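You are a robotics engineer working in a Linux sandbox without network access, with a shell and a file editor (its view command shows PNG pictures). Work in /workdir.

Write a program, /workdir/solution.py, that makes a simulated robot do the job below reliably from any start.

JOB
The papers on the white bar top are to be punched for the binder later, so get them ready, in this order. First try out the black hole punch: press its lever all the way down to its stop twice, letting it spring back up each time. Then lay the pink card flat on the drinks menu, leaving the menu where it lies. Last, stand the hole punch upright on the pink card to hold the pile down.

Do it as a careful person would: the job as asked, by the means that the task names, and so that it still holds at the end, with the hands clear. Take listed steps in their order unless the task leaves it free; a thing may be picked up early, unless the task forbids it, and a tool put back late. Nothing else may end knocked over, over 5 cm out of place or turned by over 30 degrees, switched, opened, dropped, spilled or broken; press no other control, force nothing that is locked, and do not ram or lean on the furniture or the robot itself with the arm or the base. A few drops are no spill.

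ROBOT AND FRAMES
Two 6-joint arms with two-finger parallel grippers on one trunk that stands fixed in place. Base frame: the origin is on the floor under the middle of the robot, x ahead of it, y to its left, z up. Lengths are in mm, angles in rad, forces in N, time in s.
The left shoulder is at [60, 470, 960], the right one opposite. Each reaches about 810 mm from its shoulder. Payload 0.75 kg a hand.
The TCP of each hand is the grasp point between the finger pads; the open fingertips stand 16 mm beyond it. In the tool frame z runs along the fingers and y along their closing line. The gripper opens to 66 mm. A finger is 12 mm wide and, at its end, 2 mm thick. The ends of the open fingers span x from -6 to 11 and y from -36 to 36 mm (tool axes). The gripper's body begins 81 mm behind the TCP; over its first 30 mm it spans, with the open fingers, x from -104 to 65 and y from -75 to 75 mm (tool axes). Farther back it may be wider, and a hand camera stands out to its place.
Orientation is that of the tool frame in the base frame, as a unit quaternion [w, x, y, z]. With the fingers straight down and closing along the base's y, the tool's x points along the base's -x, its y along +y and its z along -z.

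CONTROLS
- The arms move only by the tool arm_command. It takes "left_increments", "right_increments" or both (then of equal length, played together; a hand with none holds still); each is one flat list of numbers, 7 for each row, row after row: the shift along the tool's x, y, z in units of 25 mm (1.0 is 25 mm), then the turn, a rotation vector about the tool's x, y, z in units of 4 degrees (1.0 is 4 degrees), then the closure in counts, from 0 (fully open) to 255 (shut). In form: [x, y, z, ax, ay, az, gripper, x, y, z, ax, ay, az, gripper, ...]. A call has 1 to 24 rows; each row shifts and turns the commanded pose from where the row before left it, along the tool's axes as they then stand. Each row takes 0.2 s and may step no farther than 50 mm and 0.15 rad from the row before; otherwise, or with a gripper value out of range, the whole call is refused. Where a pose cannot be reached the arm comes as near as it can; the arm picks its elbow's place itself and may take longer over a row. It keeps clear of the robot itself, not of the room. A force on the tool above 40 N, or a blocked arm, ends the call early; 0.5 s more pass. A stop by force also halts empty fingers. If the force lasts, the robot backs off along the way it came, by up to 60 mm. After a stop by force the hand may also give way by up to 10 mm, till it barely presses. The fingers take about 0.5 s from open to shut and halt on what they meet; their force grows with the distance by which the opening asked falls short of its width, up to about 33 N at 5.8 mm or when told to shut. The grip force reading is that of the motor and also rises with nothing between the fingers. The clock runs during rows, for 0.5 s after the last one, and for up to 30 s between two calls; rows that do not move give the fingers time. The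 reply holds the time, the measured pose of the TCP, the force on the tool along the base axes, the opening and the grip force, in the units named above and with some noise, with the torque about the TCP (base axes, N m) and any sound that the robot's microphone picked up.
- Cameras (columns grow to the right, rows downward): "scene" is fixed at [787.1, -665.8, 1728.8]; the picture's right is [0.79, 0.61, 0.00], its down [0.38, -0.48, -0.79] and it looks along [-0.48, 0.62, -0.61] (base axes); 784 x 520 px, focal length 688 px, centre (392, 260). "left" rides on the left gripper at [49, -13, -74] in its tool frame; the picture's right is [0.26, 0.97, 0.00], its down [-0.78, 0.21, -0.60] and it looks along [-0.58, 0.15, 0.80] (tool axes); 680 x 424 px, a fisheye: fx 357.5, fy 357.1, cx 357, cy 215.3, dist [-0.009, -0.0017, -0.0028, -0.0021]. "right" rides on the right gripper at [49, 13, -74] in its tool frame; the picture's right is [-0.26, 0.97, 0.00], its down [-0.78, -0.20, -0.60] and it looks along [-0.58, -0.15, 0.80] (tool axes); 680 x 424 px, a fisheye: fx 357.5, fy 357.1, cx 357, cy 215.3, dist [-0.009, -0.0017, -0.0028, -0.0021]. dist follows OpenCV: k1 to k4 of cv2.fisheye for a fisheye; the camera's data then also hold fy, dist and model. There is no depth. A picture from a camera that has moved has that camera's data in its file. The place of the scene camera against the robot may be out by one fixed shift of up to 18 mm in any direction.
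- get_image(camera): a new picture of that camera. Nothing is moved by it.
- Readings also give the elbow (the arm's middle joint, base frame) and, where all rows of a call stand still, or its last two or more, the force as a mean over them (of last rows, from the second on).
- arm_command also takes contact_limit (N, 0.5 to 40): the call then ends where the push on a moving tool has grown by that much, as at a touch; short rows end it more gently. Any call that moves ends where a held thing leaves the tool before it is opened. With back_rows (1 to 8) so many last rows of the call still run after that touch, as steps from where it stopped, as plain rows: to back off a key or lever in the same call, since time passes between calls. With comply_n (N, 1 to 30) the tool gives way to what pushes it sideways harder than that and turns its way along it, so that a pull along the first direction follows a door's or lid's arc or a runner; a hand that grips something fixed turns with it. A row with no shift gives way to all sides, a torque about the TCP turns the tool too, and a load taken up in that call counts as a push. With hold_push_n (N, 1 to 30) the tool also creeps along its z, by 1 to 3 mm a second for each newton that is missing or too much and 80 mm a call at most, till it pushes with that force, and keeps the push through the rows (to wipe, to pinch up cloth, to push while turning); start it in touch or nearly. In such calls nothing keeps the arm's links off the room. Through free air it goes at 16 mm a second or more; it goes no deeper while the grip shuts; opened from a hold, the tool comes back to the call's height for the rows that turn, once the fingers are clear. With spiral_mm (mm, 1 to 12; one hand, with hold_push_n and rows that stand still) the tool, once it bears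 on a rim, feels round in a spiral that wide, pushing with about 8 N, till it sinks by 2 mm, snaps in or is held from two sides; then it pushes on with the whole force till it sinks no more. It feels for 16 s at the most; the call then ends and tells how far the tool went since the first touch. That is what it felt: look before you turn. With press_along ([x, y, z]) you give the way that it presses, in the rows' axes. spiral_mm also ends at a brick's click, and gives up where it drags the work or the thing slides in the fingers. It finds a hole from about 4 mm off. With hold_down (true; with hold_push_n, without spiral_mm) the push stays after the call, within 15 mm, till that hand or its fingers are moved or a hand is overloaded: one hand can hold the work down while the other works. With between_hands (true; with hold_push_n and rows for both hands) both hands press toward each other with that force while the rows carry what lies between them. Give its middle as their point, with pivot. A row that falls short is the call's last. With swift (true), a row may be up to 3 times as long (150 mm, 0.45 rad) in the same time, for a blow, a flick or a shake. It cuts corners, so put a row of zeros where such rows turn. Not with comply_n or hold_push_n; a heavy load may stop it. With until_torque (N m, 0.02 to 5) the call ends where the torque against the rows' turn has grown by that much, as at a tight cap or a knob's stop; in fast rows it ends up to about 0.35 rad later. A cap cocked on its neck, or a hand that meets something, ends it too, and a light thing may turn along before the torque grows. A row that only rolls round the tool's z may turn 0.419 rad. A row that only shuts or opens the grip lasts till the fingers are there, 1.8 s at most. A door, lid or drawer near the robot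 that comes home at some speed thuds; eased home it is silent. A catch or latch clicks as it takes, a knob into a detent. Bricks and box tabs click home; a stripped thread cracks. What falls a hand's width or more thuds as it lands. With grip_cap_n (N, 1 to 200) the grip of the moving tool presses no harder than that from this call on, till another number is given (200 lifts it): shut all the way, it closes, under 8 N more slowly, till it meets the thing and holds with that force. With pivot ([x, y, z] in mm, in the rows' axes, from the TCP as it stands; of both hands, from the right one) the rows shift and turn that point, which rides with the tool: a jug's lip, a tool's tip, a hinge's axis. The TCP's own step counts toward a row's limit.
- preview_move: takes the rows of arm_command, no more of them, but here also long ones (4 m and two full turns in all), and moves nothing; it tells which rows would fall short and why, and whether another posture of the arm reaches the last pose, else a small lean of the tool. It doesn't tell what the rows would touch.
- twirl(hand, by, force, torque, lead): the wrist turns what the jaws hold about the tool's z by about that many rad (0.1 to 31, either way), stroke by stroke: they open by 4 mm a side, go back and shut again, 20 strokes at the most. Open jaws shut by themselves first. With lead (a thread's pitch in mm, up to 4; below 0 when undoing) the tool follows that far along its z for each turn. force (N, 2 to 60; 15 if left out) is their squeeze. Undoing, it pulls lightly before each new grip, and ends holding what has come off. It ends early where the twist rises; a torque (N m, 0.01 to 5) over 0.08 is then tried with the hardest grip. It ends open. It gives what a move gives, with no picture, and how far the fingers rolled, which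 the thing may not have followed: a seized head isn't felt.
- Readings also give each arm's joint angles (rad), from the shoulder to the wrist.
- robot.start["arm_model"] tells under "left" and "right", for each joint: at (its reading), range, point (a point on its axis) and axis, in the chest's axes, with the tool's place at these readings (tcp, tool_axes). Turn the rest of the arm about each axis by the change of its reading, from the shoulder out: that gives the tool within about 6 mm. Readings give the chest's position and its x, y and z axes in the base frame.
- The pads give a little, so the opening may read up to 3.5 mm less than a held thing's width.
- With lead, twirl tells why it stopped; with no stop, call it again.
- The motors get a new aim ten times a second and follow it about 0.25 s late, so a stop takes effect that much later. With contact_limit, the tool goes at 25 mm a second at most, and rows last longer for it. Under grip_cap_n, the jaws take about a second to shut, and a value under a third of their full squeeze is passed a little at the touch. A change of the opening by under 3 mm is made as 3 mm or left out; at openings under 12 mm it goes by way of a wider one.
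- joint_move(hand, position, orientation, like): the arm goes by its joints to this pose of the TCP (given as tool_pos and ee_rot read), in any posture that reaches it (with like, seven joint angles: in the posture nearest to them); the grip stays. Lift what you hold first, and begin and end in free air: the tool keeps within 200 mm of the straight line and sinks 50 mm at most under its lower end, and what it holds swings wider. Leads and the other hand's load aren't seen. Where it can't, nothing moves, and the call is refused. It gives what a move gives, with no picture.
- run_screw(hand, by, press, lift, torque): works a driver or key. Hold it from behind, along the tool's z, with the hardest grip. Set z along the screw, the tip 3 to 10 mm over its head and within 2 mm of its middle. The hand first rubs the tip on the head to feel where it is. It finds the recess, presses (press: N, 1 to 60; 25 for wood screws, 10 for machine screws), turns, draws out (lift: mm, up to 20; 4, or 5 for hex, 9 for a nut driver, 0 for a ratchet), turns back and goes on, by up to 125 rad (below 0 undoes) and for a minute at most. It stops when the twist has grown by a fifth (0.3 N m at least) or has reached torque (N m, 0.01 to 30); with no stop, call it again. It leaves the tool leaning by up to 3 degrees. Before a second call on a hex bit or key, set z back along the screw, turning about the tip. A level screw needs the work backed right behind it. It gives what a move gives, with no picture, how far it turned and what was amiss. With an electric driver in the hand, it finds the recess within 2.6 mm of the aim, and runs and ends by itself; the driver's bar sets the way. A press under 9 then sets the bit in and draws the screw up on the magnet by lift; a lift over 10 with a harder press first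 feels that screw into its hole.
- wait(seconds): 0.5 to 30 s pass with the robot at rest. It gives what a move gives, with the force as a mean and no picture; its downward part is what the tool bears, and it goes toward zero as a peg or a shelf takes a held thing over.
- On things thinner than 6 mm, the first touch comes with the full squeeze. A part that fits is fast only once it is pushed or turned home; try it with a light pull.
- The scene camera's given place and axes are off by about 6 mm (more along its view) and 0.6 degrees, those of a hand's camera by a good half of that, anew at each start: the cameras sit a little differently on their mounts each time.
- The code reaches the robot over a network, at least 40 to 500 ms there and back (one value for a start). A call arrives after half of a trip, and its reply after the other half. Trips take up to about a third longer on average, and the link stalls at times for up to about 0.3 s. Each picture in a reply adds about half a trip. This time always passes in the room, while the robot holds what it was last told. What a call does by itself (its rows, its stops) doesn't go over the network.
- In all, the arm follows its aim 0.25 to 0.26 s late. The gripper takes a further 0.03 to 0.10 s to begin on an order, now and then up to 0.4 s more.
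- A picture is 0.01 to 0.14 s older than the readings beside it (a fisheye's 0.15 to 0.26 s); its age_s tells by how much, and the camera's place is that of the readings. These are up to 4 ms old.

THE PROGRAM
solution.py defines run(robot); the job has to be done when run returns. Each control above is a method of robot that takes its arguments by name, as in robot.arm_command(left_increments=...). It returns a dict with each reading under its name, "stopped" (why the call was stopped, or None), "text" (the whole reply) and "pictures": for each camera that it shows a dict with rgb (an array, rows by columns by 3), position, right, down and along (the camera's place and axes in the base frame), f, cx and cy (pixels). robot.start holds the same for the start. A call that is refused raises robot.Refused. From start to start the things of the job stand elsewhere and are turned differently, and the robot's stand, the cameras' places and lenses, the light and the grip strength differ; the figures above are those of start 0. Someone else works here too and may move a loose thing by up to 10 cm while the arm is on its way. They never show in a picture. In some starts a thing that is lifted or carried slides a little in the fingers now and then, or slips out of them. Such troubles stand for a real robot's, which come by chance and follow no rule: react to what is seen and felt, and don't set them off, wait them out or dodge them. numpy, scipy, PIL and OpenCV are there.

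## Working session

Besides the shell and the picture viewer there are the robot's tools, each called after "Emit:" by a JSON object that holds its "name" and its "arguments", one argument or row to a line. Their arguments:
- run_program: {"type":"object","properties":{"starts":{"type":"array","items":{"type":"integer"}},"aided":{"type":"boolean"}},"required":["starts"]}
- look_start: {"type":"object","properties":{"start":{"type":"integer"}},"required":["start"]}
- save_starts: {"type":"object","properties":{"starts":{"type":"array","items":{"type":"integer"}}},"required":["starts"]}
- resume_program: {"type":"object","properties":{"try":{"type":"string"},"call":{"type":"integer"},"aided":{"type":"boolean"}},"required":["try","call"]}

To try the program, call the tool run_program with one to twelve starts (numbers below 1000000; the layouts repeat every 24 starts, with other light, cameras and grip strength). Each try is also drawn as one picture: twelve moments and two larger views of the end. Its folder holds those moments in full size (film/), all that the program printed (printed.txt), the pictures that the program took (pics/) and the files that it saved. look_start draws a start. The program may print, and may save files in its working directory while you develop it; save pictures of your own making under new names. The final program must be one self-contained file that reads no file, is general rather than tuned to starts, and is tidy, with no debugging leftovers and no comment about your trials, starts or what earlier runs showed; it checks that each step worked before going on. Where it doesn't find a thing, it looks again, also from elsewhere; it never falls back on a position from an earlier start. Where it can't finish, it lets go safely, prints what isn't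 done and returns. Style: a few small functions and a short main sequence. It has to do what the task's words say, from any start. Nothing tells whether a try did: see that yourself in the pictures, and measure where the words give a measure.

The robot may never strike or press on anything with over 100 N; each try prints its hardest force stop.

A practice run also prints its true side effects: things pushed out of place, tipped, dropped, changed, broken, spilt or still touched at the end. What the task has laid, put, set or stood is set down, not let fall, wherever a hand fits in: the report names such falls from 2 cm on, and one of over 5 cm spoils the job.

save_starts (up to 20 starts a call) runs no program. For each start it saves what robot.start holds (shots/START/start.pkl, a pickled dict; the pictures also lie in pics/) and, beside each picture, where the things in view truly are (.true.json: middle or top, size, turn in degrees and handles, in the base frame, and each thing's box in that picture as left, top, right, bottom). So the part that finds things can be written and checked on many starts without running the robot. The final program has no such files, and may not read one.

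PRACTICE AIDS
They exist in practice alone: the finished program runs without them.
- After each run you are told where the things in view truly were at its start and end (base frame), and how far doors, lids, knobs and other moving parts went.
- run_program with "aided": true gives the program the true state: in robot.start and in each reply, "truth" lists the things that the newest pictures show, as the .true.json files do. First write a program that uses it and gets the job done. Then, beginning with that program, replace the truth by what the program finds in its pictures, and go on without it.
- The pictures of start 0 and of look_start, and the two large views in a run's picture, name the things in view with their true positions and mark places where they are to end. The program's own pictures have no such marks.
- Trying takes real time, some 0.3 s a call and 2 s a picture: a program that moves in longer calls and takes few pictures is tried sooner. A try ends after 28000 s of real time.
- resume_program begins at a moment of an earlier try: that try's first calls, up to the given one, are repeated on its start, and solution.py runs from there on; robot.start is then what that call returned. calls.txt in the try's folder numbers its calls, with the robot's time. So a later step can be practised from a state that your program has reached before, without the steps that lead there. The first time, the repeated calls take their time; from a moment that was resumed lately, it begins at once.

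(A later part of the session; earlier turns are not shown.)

Emit:
{"name": "run_program", "arguments": {
  "starts": [11,8],
  "aided": true
}}

```text
start 11: the program ran to its end; ended at 89 s after 40 calls; force stops 0; side effects: none; picture: runs/005_start11/film.png
truly, at the start (base frame, mm): hole punch lever middle [390.0, 207.0, 1093.0], turned to -0.0 degrees (shut 0.0, open 16.0); booking card middle [460.0, -336.0, 1036.0], turned 155.0 degrees; laminated drinks menu middle [499.0, -8.0, 1036.0], turned -87.0 degrees; hole punch middle [389.0, 217.0, 1054.0], turned 6.0 degrees; tall glass middle [690.0, -422.0, 1110.0], turned 180.0 degrees
truly, at the end (base frame, mm): hole punch lever middle [390.0, 306.0, 1093.0], turned to -0.0 degrees (shut 0.0, open 16.0); booking card middle [460.0, -336.0, 1036.0], turned 155.0 degrees; laminated drinks menu middle [499.0, -8.0, 1036.0], turned -87.0 degrees; hole punch middle [389.0, 317.0, 1054.0], turned 3.0 degrees; tall glass middle [690.0, -422.0, 1110.0], turned 180.0 degrees
truly, parts that move: hole punch lever turns from 0 (shut) to 16 (open) degrees: -0 at the start, -0 to -0 on the way, -0 at the end
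 1.0] w 66.1 0.1
[12] see left ['card', 'menu'] {'card': (58, 58), 'menu': (68, 79), 'bar': (25, 37)} punch err [0. 0. 0.] card err [-0.4  2.8  1.1] menu err [-2.7  1.4 -0.2] bar [327.4   0.6] level 1041.2
[12] t=31.5 look left goal [ 464.    38.4 1170.8] miss [-1.1 -1.9 -7.2] dq [0.1 0.4 0.3 0.4 0.3 0.3] sag [ 0.4  1.8 -0.9 -0.3  0.7 -0.1] q [  51.   30.   35.  -12.   78. -153.] F [11.5, -13.8, 7.7] w 66.1 0.0
[16] t=44.9 side left goal [ 248.6  229.6 1098.2] miss [ 0.8  1.  -1.5] dq [-0.2  0.2  0.2 -0.   0.1 -0.3] sag [ 0.4  1.   0.2 -0.6  0.9  0.3] q [ 84. -21. 121. -56.  80.  94.] F [-2.5, 9.6, -5.9] w 66.1 0.0
[18] t=46.4 side left goal [ 267.7  229.6 1123.8] miss [-0.5 -0.9 -0.5] dq [ 0.  -0.  -0.1  0.3 -0.3  0.2] sag [ 0.4  0.9  0.1 -0.3  0.6  0.5] q [ 84. -21. 121. -66.  80.  97.] F [-0.9, 0.0, 5.3] w 66.1 0.1
[22] t=51.0 side left goal [ 267.1  287.7 1093.2] miss [-0.2  0.4  1.8] dq [ 0.3 -0.3  0.  -0.5  0.1  0.7] sag [ 1.  -0.   0.2 -1.4  0.6  1.4] q [ 63. -46. 137. -42.  49.  55.] F [6.8, -5.8, 2.3] w 66.1 0.1
[25] t=55.3 side left goal [ 261.4  183.9 1088.8] miss [0.1 0.1 1.1] dq [-0.  -0.  -0.1 -0.1  0.2 -0.1] sag [ 0.2  0.8  0.1 -0.3  0.4 -0.1] q [ 85.   0. 106. -62.  96. 111.] F [1.2, -1.5, -8.1] w 66.1 0.1
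[27] t=59.4 side left goal [ 267.8  204.5 1098.8] miss [ 1.4 -0.6 -0.6] dq [-0.2  0.3 -0.1 -0.1 -0.1 -0.1] sag [-0.1  1.1 -0.  -0.4  0.3 -0.2] q [ 85.   7. 114. -79. 108.  32.] F [1.1, 0.1, 3.0] w 66.1 0.1
[30] t=68.4 side left goal [ 266.6  229.5 1082.1] miss [-0.9  1.2  0.8] dq [ 0.3 -0.4  0.2  0.2  0.2 -0.2] sag [ 0.2  0.7  0.1 -0.3  0.5 -0.4] q [  80.  -31.  151. -104.   57. -148.] F [-1.9, -1.8, 5.8] w 66.1 0.0
[34] t=82.9  left goal [ 275.   465.2 1193.3] miss [-0.3 -0.3  3.5] dq [-0.3 -0.2 -0.5  0.4  0.   0.3] sag [-0.1  0.5 -0.4  0.1  0.5 -0.1] q [ -0. -28.  90.   2. 107.   2.] F [-6.0, -0.1, -8.0] w 66.1 0.2
[35] t=84.6 open 40 left goal [ 275.   465.2 1193.3] miss [ 1.8 -0.5  2. ] dq [ 0.2  0.2 -0.5 -0.1 -0.1  0.6] sag [-0.1  0.5 -0.4  0.1  0.5 -0.1] q [  0. -27.  90.   1. 107.   2.] F [-1.1, -0.4, 0.3] w 40.0 0.0
[37] t=86.5 open 20 left goal [ 275.   465.2 1193.3] miss [ 1.4 -0.5  1.9] dq [ 0.2  0.2 -0.5 -0.1  0.   0.6] sag [-0.1  0.5 -0.4  0.1  0.5 -0.1] q [  0. -27.  90.   1. 107.   2.] F [-2.2, -0.2, -1.2] w 20.0 0.2
[39] t=89.1 open 0 left goal [ 275.   465.2 1193.3] miss [ 1.4 -0.5  1.9] dq [ 0.2  0.2 -0.5 -0.1  0.   0.6] sag [-0.1  0.5 -0.4  0.1  0.5 -0.1] q [  0. -27.  90.   1. 107.   2.] F [-1.8, 0.2, -1.7] w 0.0 24.5

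start 8: the program ran to its end; ended at 85 s after 41 calls; force stops 0; side effects: none; picture: runs/005_start8/film.png
truly, at the start (base frame, mm): hole punch lever middle [371.0, 287.0, 1093.0], turned to -0.0 degrees (shut 0.0, open 16.0); booking card middle [414.0, -213.0, 1036.0], turned 107.0 degrees; laminated drinks menu middle [423.0, 58.0, 1036.0], turned -6.0 degrees; hole punch middle [381.0, 288.0, 1054.0], turned -85.0 degrees; tall glass middle [690.0, -387.0, 1110.0], turned 180.0 degrees
truly, at the end (base frame, mm): hole punch lever middle [371.0, 287.0, 1093.0], turned to -0.0 degrees (shut 0.0, open 16.0); booking card middle [414.0, -213.0, 1036.0], turned 107.0 degrees; laminated drinks menu middle [423.0, 58.0, 1036.0], turned -6.0 degrees; hole punch middle [381.0, 288.0, 1054.0], turned -85.0 degrees; tall glass middle [690.0, -387.0, 1110.0], turned 180.0 degrees
truly, parts that move: hole punch lever turns from 0 (shut) to 16 (open) degrees: -0 at the start, -0 to -0 on the way, -0 at the end
.2
[10] see left ['card', 'menu'] {'card': (28, 28), 'menu': (66, 78), 'bar': (25, 25)} punch err [-4.7 -7.8 90.8] card err [ 6.4 -3.6  0.2] menu err [ 4.1 -3.2  0.5] bar [336.    0.7] level 1034.4
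[10] t=22.1 look left goal [ 400.9   74.6 1167.8] miss [ 1.3 -0.4 -0.4] dq [-0.1  0.2 -0.3  0.1 -0.   0. ] sag [ 0.3  1.9 -1.7 -0.8  1.  -0.2] q [  58.   29.   32.  -24.  100. -124.] F [-12.0, 18.3, -15.1] w 66.0 0.1
[15] t=34.1 side left goal [ 239.9  301.1 1091. ] miss [ 0.2 -0.8 -0.4] dq [ 0.   0.1  0.1 -0.1 -0.1  0.1] sag [ 0.4  0.7 -0.  -0.4  0.4  0.4] q [ 85. -36. 132. -56.  82.  92.] F [0.3, 1.1, 5.8] w 66.0 0.0
[18] t=36.4 side left goal [ 259.2  301.1 1116.5] miss [ 0.5 -0.1 -0.5] dq [-0.2  0.1  0.1 -0.  -0.2 -0.4] sag [-0.1  0.8  0.2 -0.2 -0.1 -0.3] q [ 84. -36. 133. -66.  81.  94.] F [2.4, 6.1, -6.1] w 66.0 0.1
[21] t=40.9 side left goal [ 258.7  359.5 1086. ] miss [ 0.4 -0.6 -0.1] dq [ 0.1  0.1  0.  -0.2 -0.2  0.4] sag [ 0.4 -0.2  0.2 -0.9 -0.1  0.6] q [ 39. -60. 143. -17.  45.  21.] F [-6.4, 2.8, 4.9] w 66.0 0.0
[25] t=48.2 side left goal [ 252.6  255.2 1081.5] miss [-0.3 -0.4  0.7] dq [ 0.1 -0.   0.  -0.2  0.1  0.4] sag [ 0.1  0.4  0.4 -0.3  0.1  0.2] q [ 85. -12. 122. -61.  95. 114.] F [2.3, -2.6, -7.3] w 66.0 0.0
[27] t=52.3 side left goal [ 259.2  275.9 1092.5] miss [ 0.  -0.7 -0.3] dq [-0.1  0.4 -0.3  0.1  0.2 -0.3] sag [ 0.   0.8  0.1 -0.1  0.3 -0.1] q [ 86.  -5. 130. -77. 108.  36.] F [2.5, -0.7, 4.2] w 66.0 0.1
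[31] t=63.7 side left goal [ 258.   300.1 1074.8] miss [ 0.6 -0.1 -0.2] dq [-0.6 -0.   0.1 -0.4 -0.7  0.6] sag [-0.4 -0.1  0.2 -0.6 -0.3 -0. ] q [  77.  -51.  161. -100.   52. -158.] F [-4.4, 5.0, 7.0] w 66.0 0.0
[35] t=78.4  left goal [ 277.6  476.1 1190.2] miss [ 0.7 -4.8 -0.5] dq [ 0.5  0.4 -0.3  0.9  0.4  0.6] sag [ 0.1  0.4 -0.1  0.3  0.1  0.6] q [  2. -27.  90.  -2. 107.  -1.] F [-5.1, -0.7, -3.9] w 66.0 0.1
[36] t=80.1 open 40 left goal [ 277.6  476.1 1190.2] miss [ 1.5  0.8 -0.3] dq [-0.2  0.4 -0.3  0.   0.2 -0.2] sag [ 0.1  0.4 -0.1  0.3  0.1  0.6] q [  1. -27.  90.  -3. 107.  -1.] F [-1.0, -1.6, 0.6] w 39.7 0.0
[38] t=81.9 open 20 left goal [ 277.6  476.1 1190.2] miss [ 1.6  1.1 -0.2] dq [-0.3  0.4 -0.3  0.   0.1 -0.2] sag [ 0.1  0.4 -0.1  0.3  0.1  0.6] q [  1. -27.  90.  -3. 107.  -1.] F [0.5, -1.5, -0.3] w 19.8 0.1
[40] t=84.3 open 0 left goal [ 277.6  476.1 1190.2] miss [ 1.7  0.6 -0.2] dq [-0.1  0.4 -0.3 -0.1  0.1 -0.1] sag [ 0.1  0.4 -0.1  0.3  0.1  0.6] q [  1. -27.  90.  -3. 107.  -1.] F [-1.0, -1.4, 0.0] w 0.0 24.8
```

```bash
cd /workdir/dev; ls -la . src; cat src/10_geometry.py src/20_arm_model.py
```

```text
.:
total 108
drwxr-xr-x 3 agent agent  4096 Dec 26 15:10 .
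drwxr-xr-x 7 agent agent  4096 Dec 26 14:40 ..
-rw-r--r-- 1 agent agent  3784 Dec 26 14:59 an2.py
-rw-r--r-- 1 agent agent  1684 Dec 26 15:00 an3.py
-rw-r--r-- 1 agent agent   679 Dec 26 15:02 an4.py
-rwxr-xr-x 1 agent agent    51 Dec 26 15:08 build.sh
-rw-r--r-- 1 agent agent  1212 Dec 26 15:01 carve.py
-rw-r--r-- 1 agent agent  1850 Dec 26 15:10 devhooks.py
-rw-r--r-- 1 agent agent  1715 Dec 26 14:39 e1.py
-rw-r--r-- 1 agent agent  1235 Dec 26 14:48 e2.py
-rw-r--r-- 1 agent agent  1195 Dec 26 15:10 e3.py
-rw-r--r-- 1 agent agent  3683 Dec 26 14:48 kin.py
-rw-r--r-- 1 agent agent   803 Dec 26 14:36 mont.py
-rw-r--r-- 1 agent agent 31285 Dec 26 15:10 sol.py
drwxr-xr-x 2 agent agent  4096 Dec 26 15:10 src
-rw-r--r-- 1 agent agent   593 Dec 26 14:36 summ.py
-rw-r--r-- 1 agent agent   930 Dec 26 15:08 t_scene.py
-rw-r--r-- 1 agent agent  1936 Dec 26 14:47 vis0.py
-rw-r--r-- 1 agent agent   582 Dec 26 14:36 zoom.py
-rw-r--r-- 1 agent agent   644 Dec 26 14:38 zoom2.py

src:
total 44
drwxr-xr-x 2 agent agent  4096 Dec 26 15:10 .
drwxr-xr-x 3 agent agent  4096 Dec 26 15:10 ..
-rw-r--r-- 1 agent agent  3204 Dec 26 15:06 10_geometry.py
-rw-r--r-- 1 agent agent  2581 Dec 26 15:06 20_arm_model.py
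-rw-r--r-- 1 agent agent  6790 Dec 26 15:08 30_vision.py
-rw-r--r-- 1 agent agent 10756 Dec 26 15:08 40_world.py
-rw-r--r-- 1 agent agent  7954 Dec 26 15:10 50_motion.py
"""Try out the hole punch, lay the pink card on the menu, and stand the punch on the card.

Lengths are in mm and angles in rad. Poses are 4 x 4 matrices in the base frame; a thing on the bar
has a place (x, y, yaw). The outlines of the things are fitted in every picture, which locates them
and also calibrates the joints and cameras. All moves are planned on that estimate.
"""
from itertools import product

import cv2
import numpy as np
from scipy.ndimage import map_coordinates
from scipy.spatial.transform import Rotation

DEG = np.pi / 180


# ---------------------------------------------------------------------------------------- geometry

def shift(x=0.0, y=0.0, z=0.0):
    return np.array([[1, 0, 0, x], [0, 1, 0, y], [0, 0, 1, z], [0, 0, 0, 1.0]])


def turn(axis, angle):
    i, j = {"x": (1, 2), "y": (2, 0), "z": (0, 1)}[axis]
    pose = np.eye(4)
    pose[i, i] = pose[j, j] = np.cos(angle)
    pose[j, i] = np.sin(angle)
    pose[i, j] = -pose[j, i]
    return pose


def nudge(six):
    """The pose for a shift and a rotation vector."""
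    pose = shift(*six[:3])
    pose[:3, :3] = cv2.Rodrigues(np.array(six[3:], float))[0]
    return pose


def unnudge(pose):
    return np.r_[pose[:3, 3], Rotation.from_matrix(pose[:3, :3]).as_rotvec()]


def inverse(pose):
    return np.linalg.inv(pose)


def apply(pose, points):
    return np.asarray(points, float) @ pose[:3, :3].T + pose[:3, 3]


def wrap(angle, period=2 * np.pi):
    return (angle + period / 2) % period - period / 2


def unit(vectors):
    return vectors / np.maximum(np.linalg.norm(vectors, axis=-1, keepdims=True), 1e-9)


def box(xs, ys, zs):
    return np.array(list(product(xs, ys, zs)), float)


def rounded_box(half_x, ys, zs, radius):
    arc = np.linspace(0, np.pi / 2, 4)
    return np.array([(sx * (half_x - radius + radius * np.cos(a)), y + sy * radius * (np.sin(a) - 1), z)
                     for sx in (-1, 1) for sy, y in zip((-1, 1), ys) for a in arc for z in zs])


# ------------------------------------------------------------------------------------------ shapes
# Each shape is a list of convex parts. The punch has its hinge at +y and its lever rises towards -y.

CARD = box((-63.5, 63.5), (-38, 38), (1.5,))
MENU = box((-70, 70), (-105, 105), (1,))
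MENU_HEAD = box((-70, 70), (59, 105), (1,))
MENU_TEXT = box((-60, 60), (-95, 50), (1,))
BAR = box((0, 300), (-700, 700), (0,))
LEVER_RIBS = [box((-52, 52), (y,), zs) for y, zs in
              ((31, (33, 39)), (10, (49, 56)), (-10, (60, 67)), (-30, (67, 74)), (-48, (71, 77)))]
PUNCH = [rounded_box(57.5, (-52.5, 52.5), (0, 14), 8), rounded_box(51, (4, 45), (14, 38), 4)]
PUNCH += [np.vstack(ribs) for ribs in zip(LEVER_RIBS, LEVER_RIBS[1:])]


def gripper_parts(opening):
    """The fingers, the rail, the bracket and the wrist housing, in the tool frame."""
    inner = opening / 2
    fingers = [np.vstack([box((-6, 6), (side * inner, side * (inner + 3)), (16,)),
                          box((-20, 20), (side * inner, side * (inner + 36)), (-55, -81))]) for side in (-1, 1)]
    return fingers + [box((-30, 40), (-75, 75), (-111, -81)), box((-104, 65), (-28, 28), (-125, -81)),
                      box((-45, 30), (-32, 32), (-200, -125))]


# -------------------------------------------------------------------------------------- kinematics

class Linkage:
    """One arm's kinematics: waist, shoulder, elbow and a spherical wrist."""

    def __init__(self, start, side):
        model = start["arm_model"][side]
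        points = np.array(model["point"])
        upper, fore = points[3] - points[1], points[5] - points[3]
        self.shoulder = points[1] + np.round(start["chest position"])
        self.upper, self.fore = np.linalg.norm(upper), np.linalg.norm(fore)
        self.hand = np.linalg.norm(points[5] - model["tcp"])
        self.crook = np.arctan2(upper[0], upper[2]) - model["at"][1]
        self.sense = model["axis"][0][2]
        self.low, self.high = (np.delete(model["range"], 2, axis=0) + [5 * DEG, -5 * DEG]).T
        self.low[2], self.low[4] = 27 * DEG, 14 * DEG  # never straight at the elbow or the wrist

    def frames(self, q):
        """The frames of the elbow, the wrist and the tool."""
        waist = shift(*self.shoulder) @ turn("z", self.sense * q[0])
        elbow = waist @ turn("y", q[1] + self.crook) @ shift(z=self.upper) @ turn("y", q[2] - self.crook)
        wrist = elbow @ shift(z=self.fore) @ turn("z", self.sense * q[3]) @ turn("y", q[4])
        return elbow, wrist, wrist @ turn("z", self.sense * q[5]) @ shift(z=self.hand)

    def pose(self, q):
        return self.frames(q)[2]

    def solve(self, pose):
        """The joint angles for a tool pose, or None where it is out of reach."""
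        x, y, z = pose[:3, 3] - self.hand * pose[:3, 2] - self.shoulder
        square = x * x + y * y + z * z
        cosine = (square - self.upper ** 2 - self.fore ** 2) / (2 * self.upper * self.fore)
        if abs(cosine) > 1:
            return None
        waist, bend = np.arctan2(y, x), np.arccos(cosine)
        lean = np.arctan2(np.hypot(x, y), z) - np.arctan2(self.fore * np.sin(bend), self.upper + self.fore * cosine)
        rest = (turn("z", waist) @ turn("y", lean + bend)).T @ pose
        q = np.array([self.sense * waist, lean - self.crook, bend + self.crook,
                      self.sense * np.arctan2(rest[1, 2], rest[0, 2]), np.arccos(np.clip(rest[2, 2], -1, 1)),
                      self.sense * np.arctan2(rest[2, 1], -rest[2, 0])])
        return q if np.all((q >= self.low) & (q <= self.high)) else None

    def links(self, q):
        """The middle lines of the upper arm and the forearm, as points."""
        elbow, wrist, _ = self.frames(q)
        return np.linspace(self.shoulder, elbow[:3, 3], 8), np.linspace(elbow[:3, 3], wrist[:3, 3], 8)
```

```bash
cd /workdir/dev; cat src/30_vision.py src/40_world.py
```

```text
# ------------------------------------------------------------------------------------------ vision

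class Picture:
    """A picture with its lens and the features that tell the things from the bar."""

    def __init__(self, data):
        self.given = shift(*data["position"])
        axes = np.column_stack([data["right"], data["down"], data["along"]])
        self.given[:3, :3] = Rotation.from_matrix(axes).as_matrix()
        self.focal = np.array([data["f"], data.get("fy", data["f"])])
        self.centre = np.array([data["cx"], data["cy"]]) - 0.5
        self.dist = data.get("dist")
        self.rgb = cv2.GaussianBlur(data["rgb"].astype(np.float32), (0, 0), 0.7) + 4
        self.clear = np.ones(self.rgb.shape[:2], np.float32)
        self.features = {}

    def project(self, points):
        """The pixels of points given in the camera's frame."""
        if self.dist is None:
            return points[..., :2] / np.maximum(points[..., 2:], 1.0) * self.focal + self.centre
        angle = np.minimum(np.arctan2(np.hypot(points[..., 0], points[..., 1]), points[..., 2]), 1.5)
        radius = angle * np.polyval([*self.dist[::-1], 1], angle ** 2)
        return unit(points[..., :2]) * radius[..., None] * self.focal + self.centre

    def hide(self, parts, margin):
        """Marks the pixels that these convex parts (camera's frame) may cover."""
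        cover = np.zeros(self.clear.shape, np.uint8)
        for part in parts:
            points = np.linspace(part[:, None], part[None], 5).reshape(-1, 3)
            points = points[points[:, 2] > 0.3 * np.linalg.norm(points, axis=1)]
            if len(points) > 2:
                cv2.fillConvexPoly(cover, cv2.convexHull(self.project(points).astype(np.int32)), 1)
        self.clear[cv2.dilate(cover, np.ones((2 * margin + 1,) * 2, np.uint8)) > 0] = 0

    def balance(self, bar_points):
        """Measures colour and brightness against those of the bar top."""
        pixels = self.project(bar_points)
        pixels = pixels[sample(self.clear, pixels) > 0]
        if len(pixels) < 20:
            return False
        colours = np.column_stack([sample(self.rgb[..., i], pixels) for i in range(3)])
        bright = colours[colours[:, 1] >= np.percentile(colours[:, 1], 30)]
        tint = np.median(bright / bright[:, 1:2], axis=0)
        red, green, blue = np.moveaxis(self.rgb / (tint * np.percentile(bright[:, 1], 30)), 2, 0).astype(np.float32)
        light = np.maximum(red, green)
        pink = np.clip(3 * np.minimum(red - green, 6 * (blue - green) + 0.1) / np.maximum(light, 0.7), 0, 1)
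        stroke = cv2.morphologyEx(light, cv2.MORPH_BLACKHAT, np.ones((7, 7), np.uint8)) * (pink < 0.3)
        self.features = {"pink": pink, "light": light, "dark": np.clip(2.5 * (0.85 - light), 0, 1),
                         "ink": np.clip(20 * cv2.blur(stroke, (15, 15)), 0, 1)}
        return True


def sample(image, pixels):
    return map_coordinates(image, [pixels[..., 1], pixels[..., 0]], order=1)


def cast(eye, points, height):
    """Where the rays from the eye through the points meet the level at this height."""
    drop = np.maximum(eye[2] - points[..., 2:], 1.0)
    return eye[:2] + (points[..., :2] - eye[:2]) * (eye[2] - height) / drop


def outline(parts, eye, spacing):
    """Points on a shape's silhouette as seen from the eye, and their tangents (anticlockwise)."""
    shadows = [cast(eye, part, 0).astype(np.float32) for part in parts]
    hulls = [cv2.convexHull(shadow) for shadow in shadows]
    points, tangents = [], []
    for part, shadow in zip(parts, shadows):
        corners = part[cv2.convexHull(shadow, returnPoints=False)[:, 0]]
        for a, b in zip(corners, np.roll(corners, -1, axis=0)):
            count = round(np.linalg.norm(b - a) / spacing)
            points += [a + (b - a) * (i + 0.5) / count for i in range(count)]
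            tangents += [unit(b - a)] * count
    points, tangents = np.array(points), np.array(tangents)
    spots = cast(eye, points, 0)
    beside = spots + 1.5 * unit(cast(eye, points + tangents, 0) - spots) @ [[0, -1], [1, 0]]
    free = [all(cv2.pointPolygonTest(hull, tuple(spot), False) < 0 for hull in hulls) for spot in beside]
    return points[free], tangents[free]


def match(picture, camera, layers, around, reach, yaws, usable):
    """The best place for a shape within reach of a point, with its score (1 is a perfect match).

    The picture is laid out on the bar and compared with the shape's silhouette at each yaw.
    The camera's pose is taken from the bar's level, and layers are (feature, parts) pairs.
    """
    cell, half = 3.0, 45
    height = max(part[:, 2].max() for part in layers[0][1]) / 2
    steps = [cell * np.arange(-(r // cell + half), r // cell + half + 1) for r in reach]
    grid = np.stack(np.meshgrid(around[0] + steps[0], around[1] + steps[1], [height]), -1)[:, :, 0]
    pixels = picture.project(apply(inverse(camera), grid))
    known = sample(picture.clear, pixels) * usable(grid)
    maps = [((2 * sample(picture.features[name], pixels) - 1) * known).astype(np.float32) for name, _ in layers]
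    best = (-1.0, None)
    for yaw in yaws:
        score = 0
        for (name, parts), seen in zip(layers, maps):
            inside = np.zeros((2 * half + 1,) * 2, np.uint8)
            for part in parts:
                spots = cast(camera[:3, 3], apply(shift(*around[:2]) @ turn("z", yaw), part), height) - around[:2]
                corners = np.round((spots / cell + half) * 16).astype(np.int32)
                cv2.fillConvexPoly(inside, cv2.convexHull(corners), 1, shift=4)
            rim = cv2.dilate(inside, np.ones((9, 9), np.uint8)) - inside
            template = 0.2 * inside / inside.sum() if name == "ink" else (inside / inside.sum() - rim / rim.sum()) / 2
            score = score + cv2.matchTemplate(seen, template.astype(np.float32), cv2.TM_CCORR)
        _, top, _, (column, row) = cv2.minMaxLoc(score)
        best = max(best, (top, (*grid[row + half, column + half, :2], yaw)), key=lambda entry: entry[0])
    return best


def find_steps(picture, feature, pixels, normals, span):
    """Along each normal: the offset at which the feature falls most, its fall, and whether all was in view."""
    offsets = np.arange(-span - 1.5, span + 1.6, 0.5)
    lines = pixels[:, None] + normals[:, None] * offsets[:, None]
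    values = sample(picture.features[feature], lines)
    falls = values[:, :-6] - values[:, 6:]
    favoured = falls * np.exp(-0.5 * (offsets[3:-3] / span) ** 2)
    near = np.abs(np.arange(falls.shape[1]) - favoured.argmax(1)[:, None]) <= 4
    strength = (falls * near).max(1)
    weights = np.maximum(falls - 0.6 * strength[:, None], 1e-9) * near
    return weights @ offsets[3:-3] / weights.sum(1), strength, sample(picture.clear, lines).min(1) > 0.5


# ---------------------------------------------------------------------------------------- estimate

SIDES = ("left", "right")
BAR_LEVEL = 1035.0
LAYERS = {"punch": [("dark", PUNCH)], "card": [("pink", [CARD])], "menu": [("pink", [MENU_HEAD]), ("ink", [MENU_TEXT])]}
EDGES = {"punch": [("dark", PUNCH, 0.3)], "card": [("pink", [CARD], 0.25)],
         "menu": [("pink", [MENU_HEAD], 0.25), ("light", [MENU], 0.04)]}  # feature, parts, least step
ANYWHERE = [150, 150, 1]
SPREADS = {"level": [8], "bar": [25, 1e-3, 2 * DEG], "scene camera": [12] * 3 + [0.6 * DEG] * 3,
           "jitter": [1] * 3 + [0.15 * DEG] * 3,
           **{side: np.array([0.8, 0.8, 1, 2, 2, 2]) * DEG for side in SIDES},
           **{side + " camera": [3.5] * 3 + [0.3 * DEG] * 3 for side in SIDES},
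           **{name + suffix: ANYWHERE for name in LAYERS for suffix in ("", " moved")}}
SLOT = {name: np.arange(end - len(spread), end) for (name, spread), end in
        zip(SPREADS.items(), np.cumsum([len(spread) for spread in SPREADS.values()]))}
PRIOR = np.concatenate(list(SPREADS.values())).astype(float)


class World:
    """One Gaussian estimate of the joints' offsets, the cameras' errors, the bar and the things on it."""

    def __init__(self, robot):
        self.robot, self.readings = robot, robot.start
        self.linkages = {side: Linkage(robot.start, side) for side in SIDES}
        self.mean, self.cov = np.zeros(len(PRIOR)), np.diag(PRIOR ** 2)
        self.found = set()
        self.held = {}  # name: (side, pose of the thing's bar level in the tool frame)

    def __getitem__(self, name):
        return self.mean[SLOT[name]]

    @property
    def level(self):
        return BAR_LEVEL + self["level"][0]

    def reading(self, side):
        return np.delete(self.readings[side + "_joint angles"], 2)

    def joints(self, side):
        return self.reading(side) + self[side]

    def tool(self, side):
        return self.linkages[side].pose(self.joints(side))

    def frame(self, place):
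        return shift(place[0], place[1], self.level) @ turn("z", place[2])

    def inland(self, points):
        """How far points lie behind the bar's near edge."""
        x, _, yaw = self["bar"]
        return (points[..., 0] - x) * np.cos(yaw) + points[..., 1] * np.sin(yaw)

    def expect(self, name, place, spread=ANYWHERE):
        """Replaces what is known of a thing's place."""
        slot = SLOT[name]
        self.mean[slot] = place
        self.cov[slot] = self.cov[:, slot] = 0
        self.cov[slot, slot] = np.square(spread)

    def camera(self, picture, name, mean):
        """A camera's true pose, with the bar's level as height zero."""
        pose = picture.given
        if name in SIDES:
            linkage, q = self.linkages[name], self.reading(name)
            pose = linkage.pose(q + mean[SLOT[name]]) @ inverse(linkage.pose(q)) @ pose @ nudge(mean[SLOT["jitter"]])
        return shift(z=-BAR_LEVEL - mean[SLOT["level"]][0]) @ pose @ nudge(mean[SLOT[name + " camera"]])

    def robot_parts(self, side, with_links):
        parts = [apply(self.tool(side), part) for part in gripper_parts(self.readings[side + "_width"])]
        links = self.linkages[side].links(self.joints(side)) if with_links else []
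        return parts + [(link[[0, -1], None] + box(*[(-30, 30)] * 3)).reshape(-1, 3) for link in links]

    def see(self, camera, data=None):
        """Takes a picture into the estimate, and returns the names of the things that it shows well."""
        picture = Picture(data or self.robot.get_image(camera=camera)["pictures"][camera])
        eye = self.camera(picture, camera, self.mean)
        into_view = inverse(shift(z=self.level) @ eye)
        for side in SIDES:
            parts = self.robot_parts(side, side != camera)[:2 if side == camera else None]
            picture.hide([apply(into_view, part) for part in parts], 6)
        if not picture.balance(apply(inverse(eye), box(np.arange(400, 760, 15), np.arange(-600, 600, 15), (0,)))):
            return set()
        if "bar" not in self.found:
            self.find_bar(picture, eye)
        guess, seen = self.mean.copy(), {}
        for name in LAYERS:
            place = None if name in self.held else self.search(picture, eye, name)
            if place is not None:
                self.mean[SLOT[name]] = guess[SLOT[name]] = self[name] if name in self.found else place
                guess[SLOT[name + " moved"]] = np.r_[place[:2] - self[name][:2], wrap(place[2] - self[name][2])]
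                seen[name] = picture.clear.copy()
            if name == "punch" and (name in seen or name in self.found) and name not in self.held:
                picture.hide([apply(inverse(eye) @ self.placing(name, guess), part) for part in PUNCH], 4)
        seen = self.fit(picture, camera, seen, guess, (14, 8, 4, 3))
        self.keep_unmoved()
        if self.inland(eye[:3, 3]) > 10:  # from in front of the bar, its side would pass for its top
            self.fit(picture, camera, {"bar": picture.clear}, self.mean.copy(), (20, 8, 3))
        self.expect("jitter", 0, SPREADS["jitter"])
        self.found |= seen
        return seen

    def find_bar(self, picture, eye):
        xs = np.arange(200, 520, 3.0)
        pixels = picture.project(apply(inverse(eye), box(xs, np.arange(-500, 500, 10), (0,)))).reshape(len(xs), -1, 2)
        light, known = np.minimum(sample(picture.features["light"], pixels), 1), sample(picture.clear, pixels)
        rise = ((light[4:] - light[:-4]) * known[4:] * known[:-4]).sum(1)
        self.mean[SLOT["bar"][0]] = xs[2 + rise.argmax()]
        self.found.add("bar")

    def over_bar(self, eye, points):
        depth = self.inland(cast(eye, points, 0))
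        return (depth > 6) & (depth < 640)

    def search(self, picture, camera, name):
        """A thing's rough place in a picture: near where it was, or else anywhere on the bar."""
        def usable(points):
            return self.over_bar(camera[:3, 3], points) if name == "punch" else 1

        def best(around, reach, yaws):
            return match(picture, camera, LAYERS[name], around, reach, yaws, usable)

        period = np.pi if name == "card" else 2 * np.pi
        known = name in self.found
        place = self[name] if known else best((self["bar"][0] + 180, 0), (230, 600), np.arange(0, period, 15 * DEG))[1]
        turns = wrap(np.arange(0, period, 6 * DEG), period)
        score, place = best(place, (130, 130), place[2] + (turns[np.abs(turns) < 50 * DEG] if known else turns))
        score, place = best(place, (9, 9), place[2] + np.arange(-6, 7, 2) * DEG)
        return np.array(place) if score > 0.3 else None

    @staticmethod
    def placing(name, mean):
        x, y, yaw = mean[SLOT[name]] + (mean[SLOT[name + " moved"]] if name in LAYERS else 0)
        return shift(x, y) @ turn("z", yaw)

    def edges(self, picture, camera, name, mean, span):
        """Outline points of a thing that the picture shows: points, pixels, normals, and the share found."""
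        eye, frame = self.camera(picture, camera, mean), self.placing(name, mean)
        view, rows = inverse(eye) @ frame, []
        for feature, parts, least in EDGES.get(name, [("light", [BAR], 0.2)]):
            points, tangents = outline(parts, inverse(view)[:3, 3], 7)
            pixels = picture.project(apply(view, points))
            normals = unit(picture.project(apply(view, points + tangents)) - pixels) @ [[0, 1], [-1, 0]]
            offsets, steps, clear = find_steps(picture, feature, pixels, normals, span)
            if name == "punch":
                clear &= self.over_bar(eye[:3, 3], apply(frame, points))
            elif feature == "light":
                clear &= points[:, 0] == 0 if name == "bar" else (points[:, 1] < MENU_HEAD[0, 1] - 5) & (steps > least)
            rows.append(np.column_stack([points, pixels + normals * offsets[:, None], normals, steps > least])[clear])
        rows = np.vstack(rows)
        return rows[rows[:, 7] > 0, :7], len(rows)

    def fit(self, picture, camera, masks, mean, spans):
        """Updates the estimate from the outlines of things, leaving out those that do not fit."""
        def misses(state):
            back = inverse(self.camera(picture, camera, state))
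            return np.concatenate([((picture.project(apply(back @ self.placing(name, state), rows[:, :3]))
                                     - rows[:, 3:5]) * rows[:, 5:]).sum(1) for name, (rows, _) in edges.items()])

        if not masks:
            return set()
        guess, steps = mean.copy(), np.diag(np.minimum(PRIOR, 1) * 1e-4)
        prior = np.linalg.inv(self.cov / np.outer(PRIOR, PRIOR)) / np.outer(PRIOR, PRIOR)
        for span in spans:
            edges = {}
            for name, picture.clear in masks.items():
                edges[name] = self.edges(picture, camera, name, mean, span)
            miss = misses(mean)
            slope = np.column_stack([(misses(mean + step) - miss) / step.max() for step in steps])
            start = mean
            for _ in range(4):
                weight = 1 / (1 + (3 * (miss + slope @ (mean - start)) / span) ** 2) / 1.5 ** 2
                cov = np.linalg.inv(prior + slope.T * weight @ slope)
                mean = start + cov @ (prior @ (self.mean - start) - slope.T * weight @ miss)
        fits = np.split(np.abs(misses(mean)) < 1.5, np.cumsum([len(rows) for rows, _ in edges.values()]))
        self.quality = {name: (int(fit.sum()), edges[name][1]) for name, fit in zip(edges, fits)}
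        good = {name: masks[name] for name, fit in zip(edges, fits) if fit.sum() >= max(16, 0.65 * edges[name][1])}
        if len(good) < len(masks):
            return self.fit(picture, camera, good, guess, spans)
        self.mean, self.cov = mean, (cov + cov.T) / 2
        return set(good)

    def keep_unmoved(self):
        """Things that are where they were tighten the calibration; the others get their new places."""
        names = list(LAYERS)
        while names:
            def surprise(name):
                slot = SLOT[name + " moved"]
                return self.mean[slot] @ np.linalg.solve(self.cov[np.ix_(slot, slot)], self.mean[slot])

            name = min(names, key=surprise)
            slot, unmoved = SLOT[name + " moved"], surprise(name) < 25
            if unmoved:
                gain = self.cov[:, slot] @ np.linalg.inv(self.cov[np.ix_(slot, slot)])
                self.mean, self.cov = self.mean - gain @ self.mean[slot], self.cov - gain @ self.cov[slot]
            else:
                merge = np.eye(len(PRIOR))
                merge[SLOT[name], slot] = 1
                self.mean, self.cov = merge @ self.mean, merge @ self.cov @ merge.T
            self.expect(name + " moved", 0)
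            names.remove(name)
```

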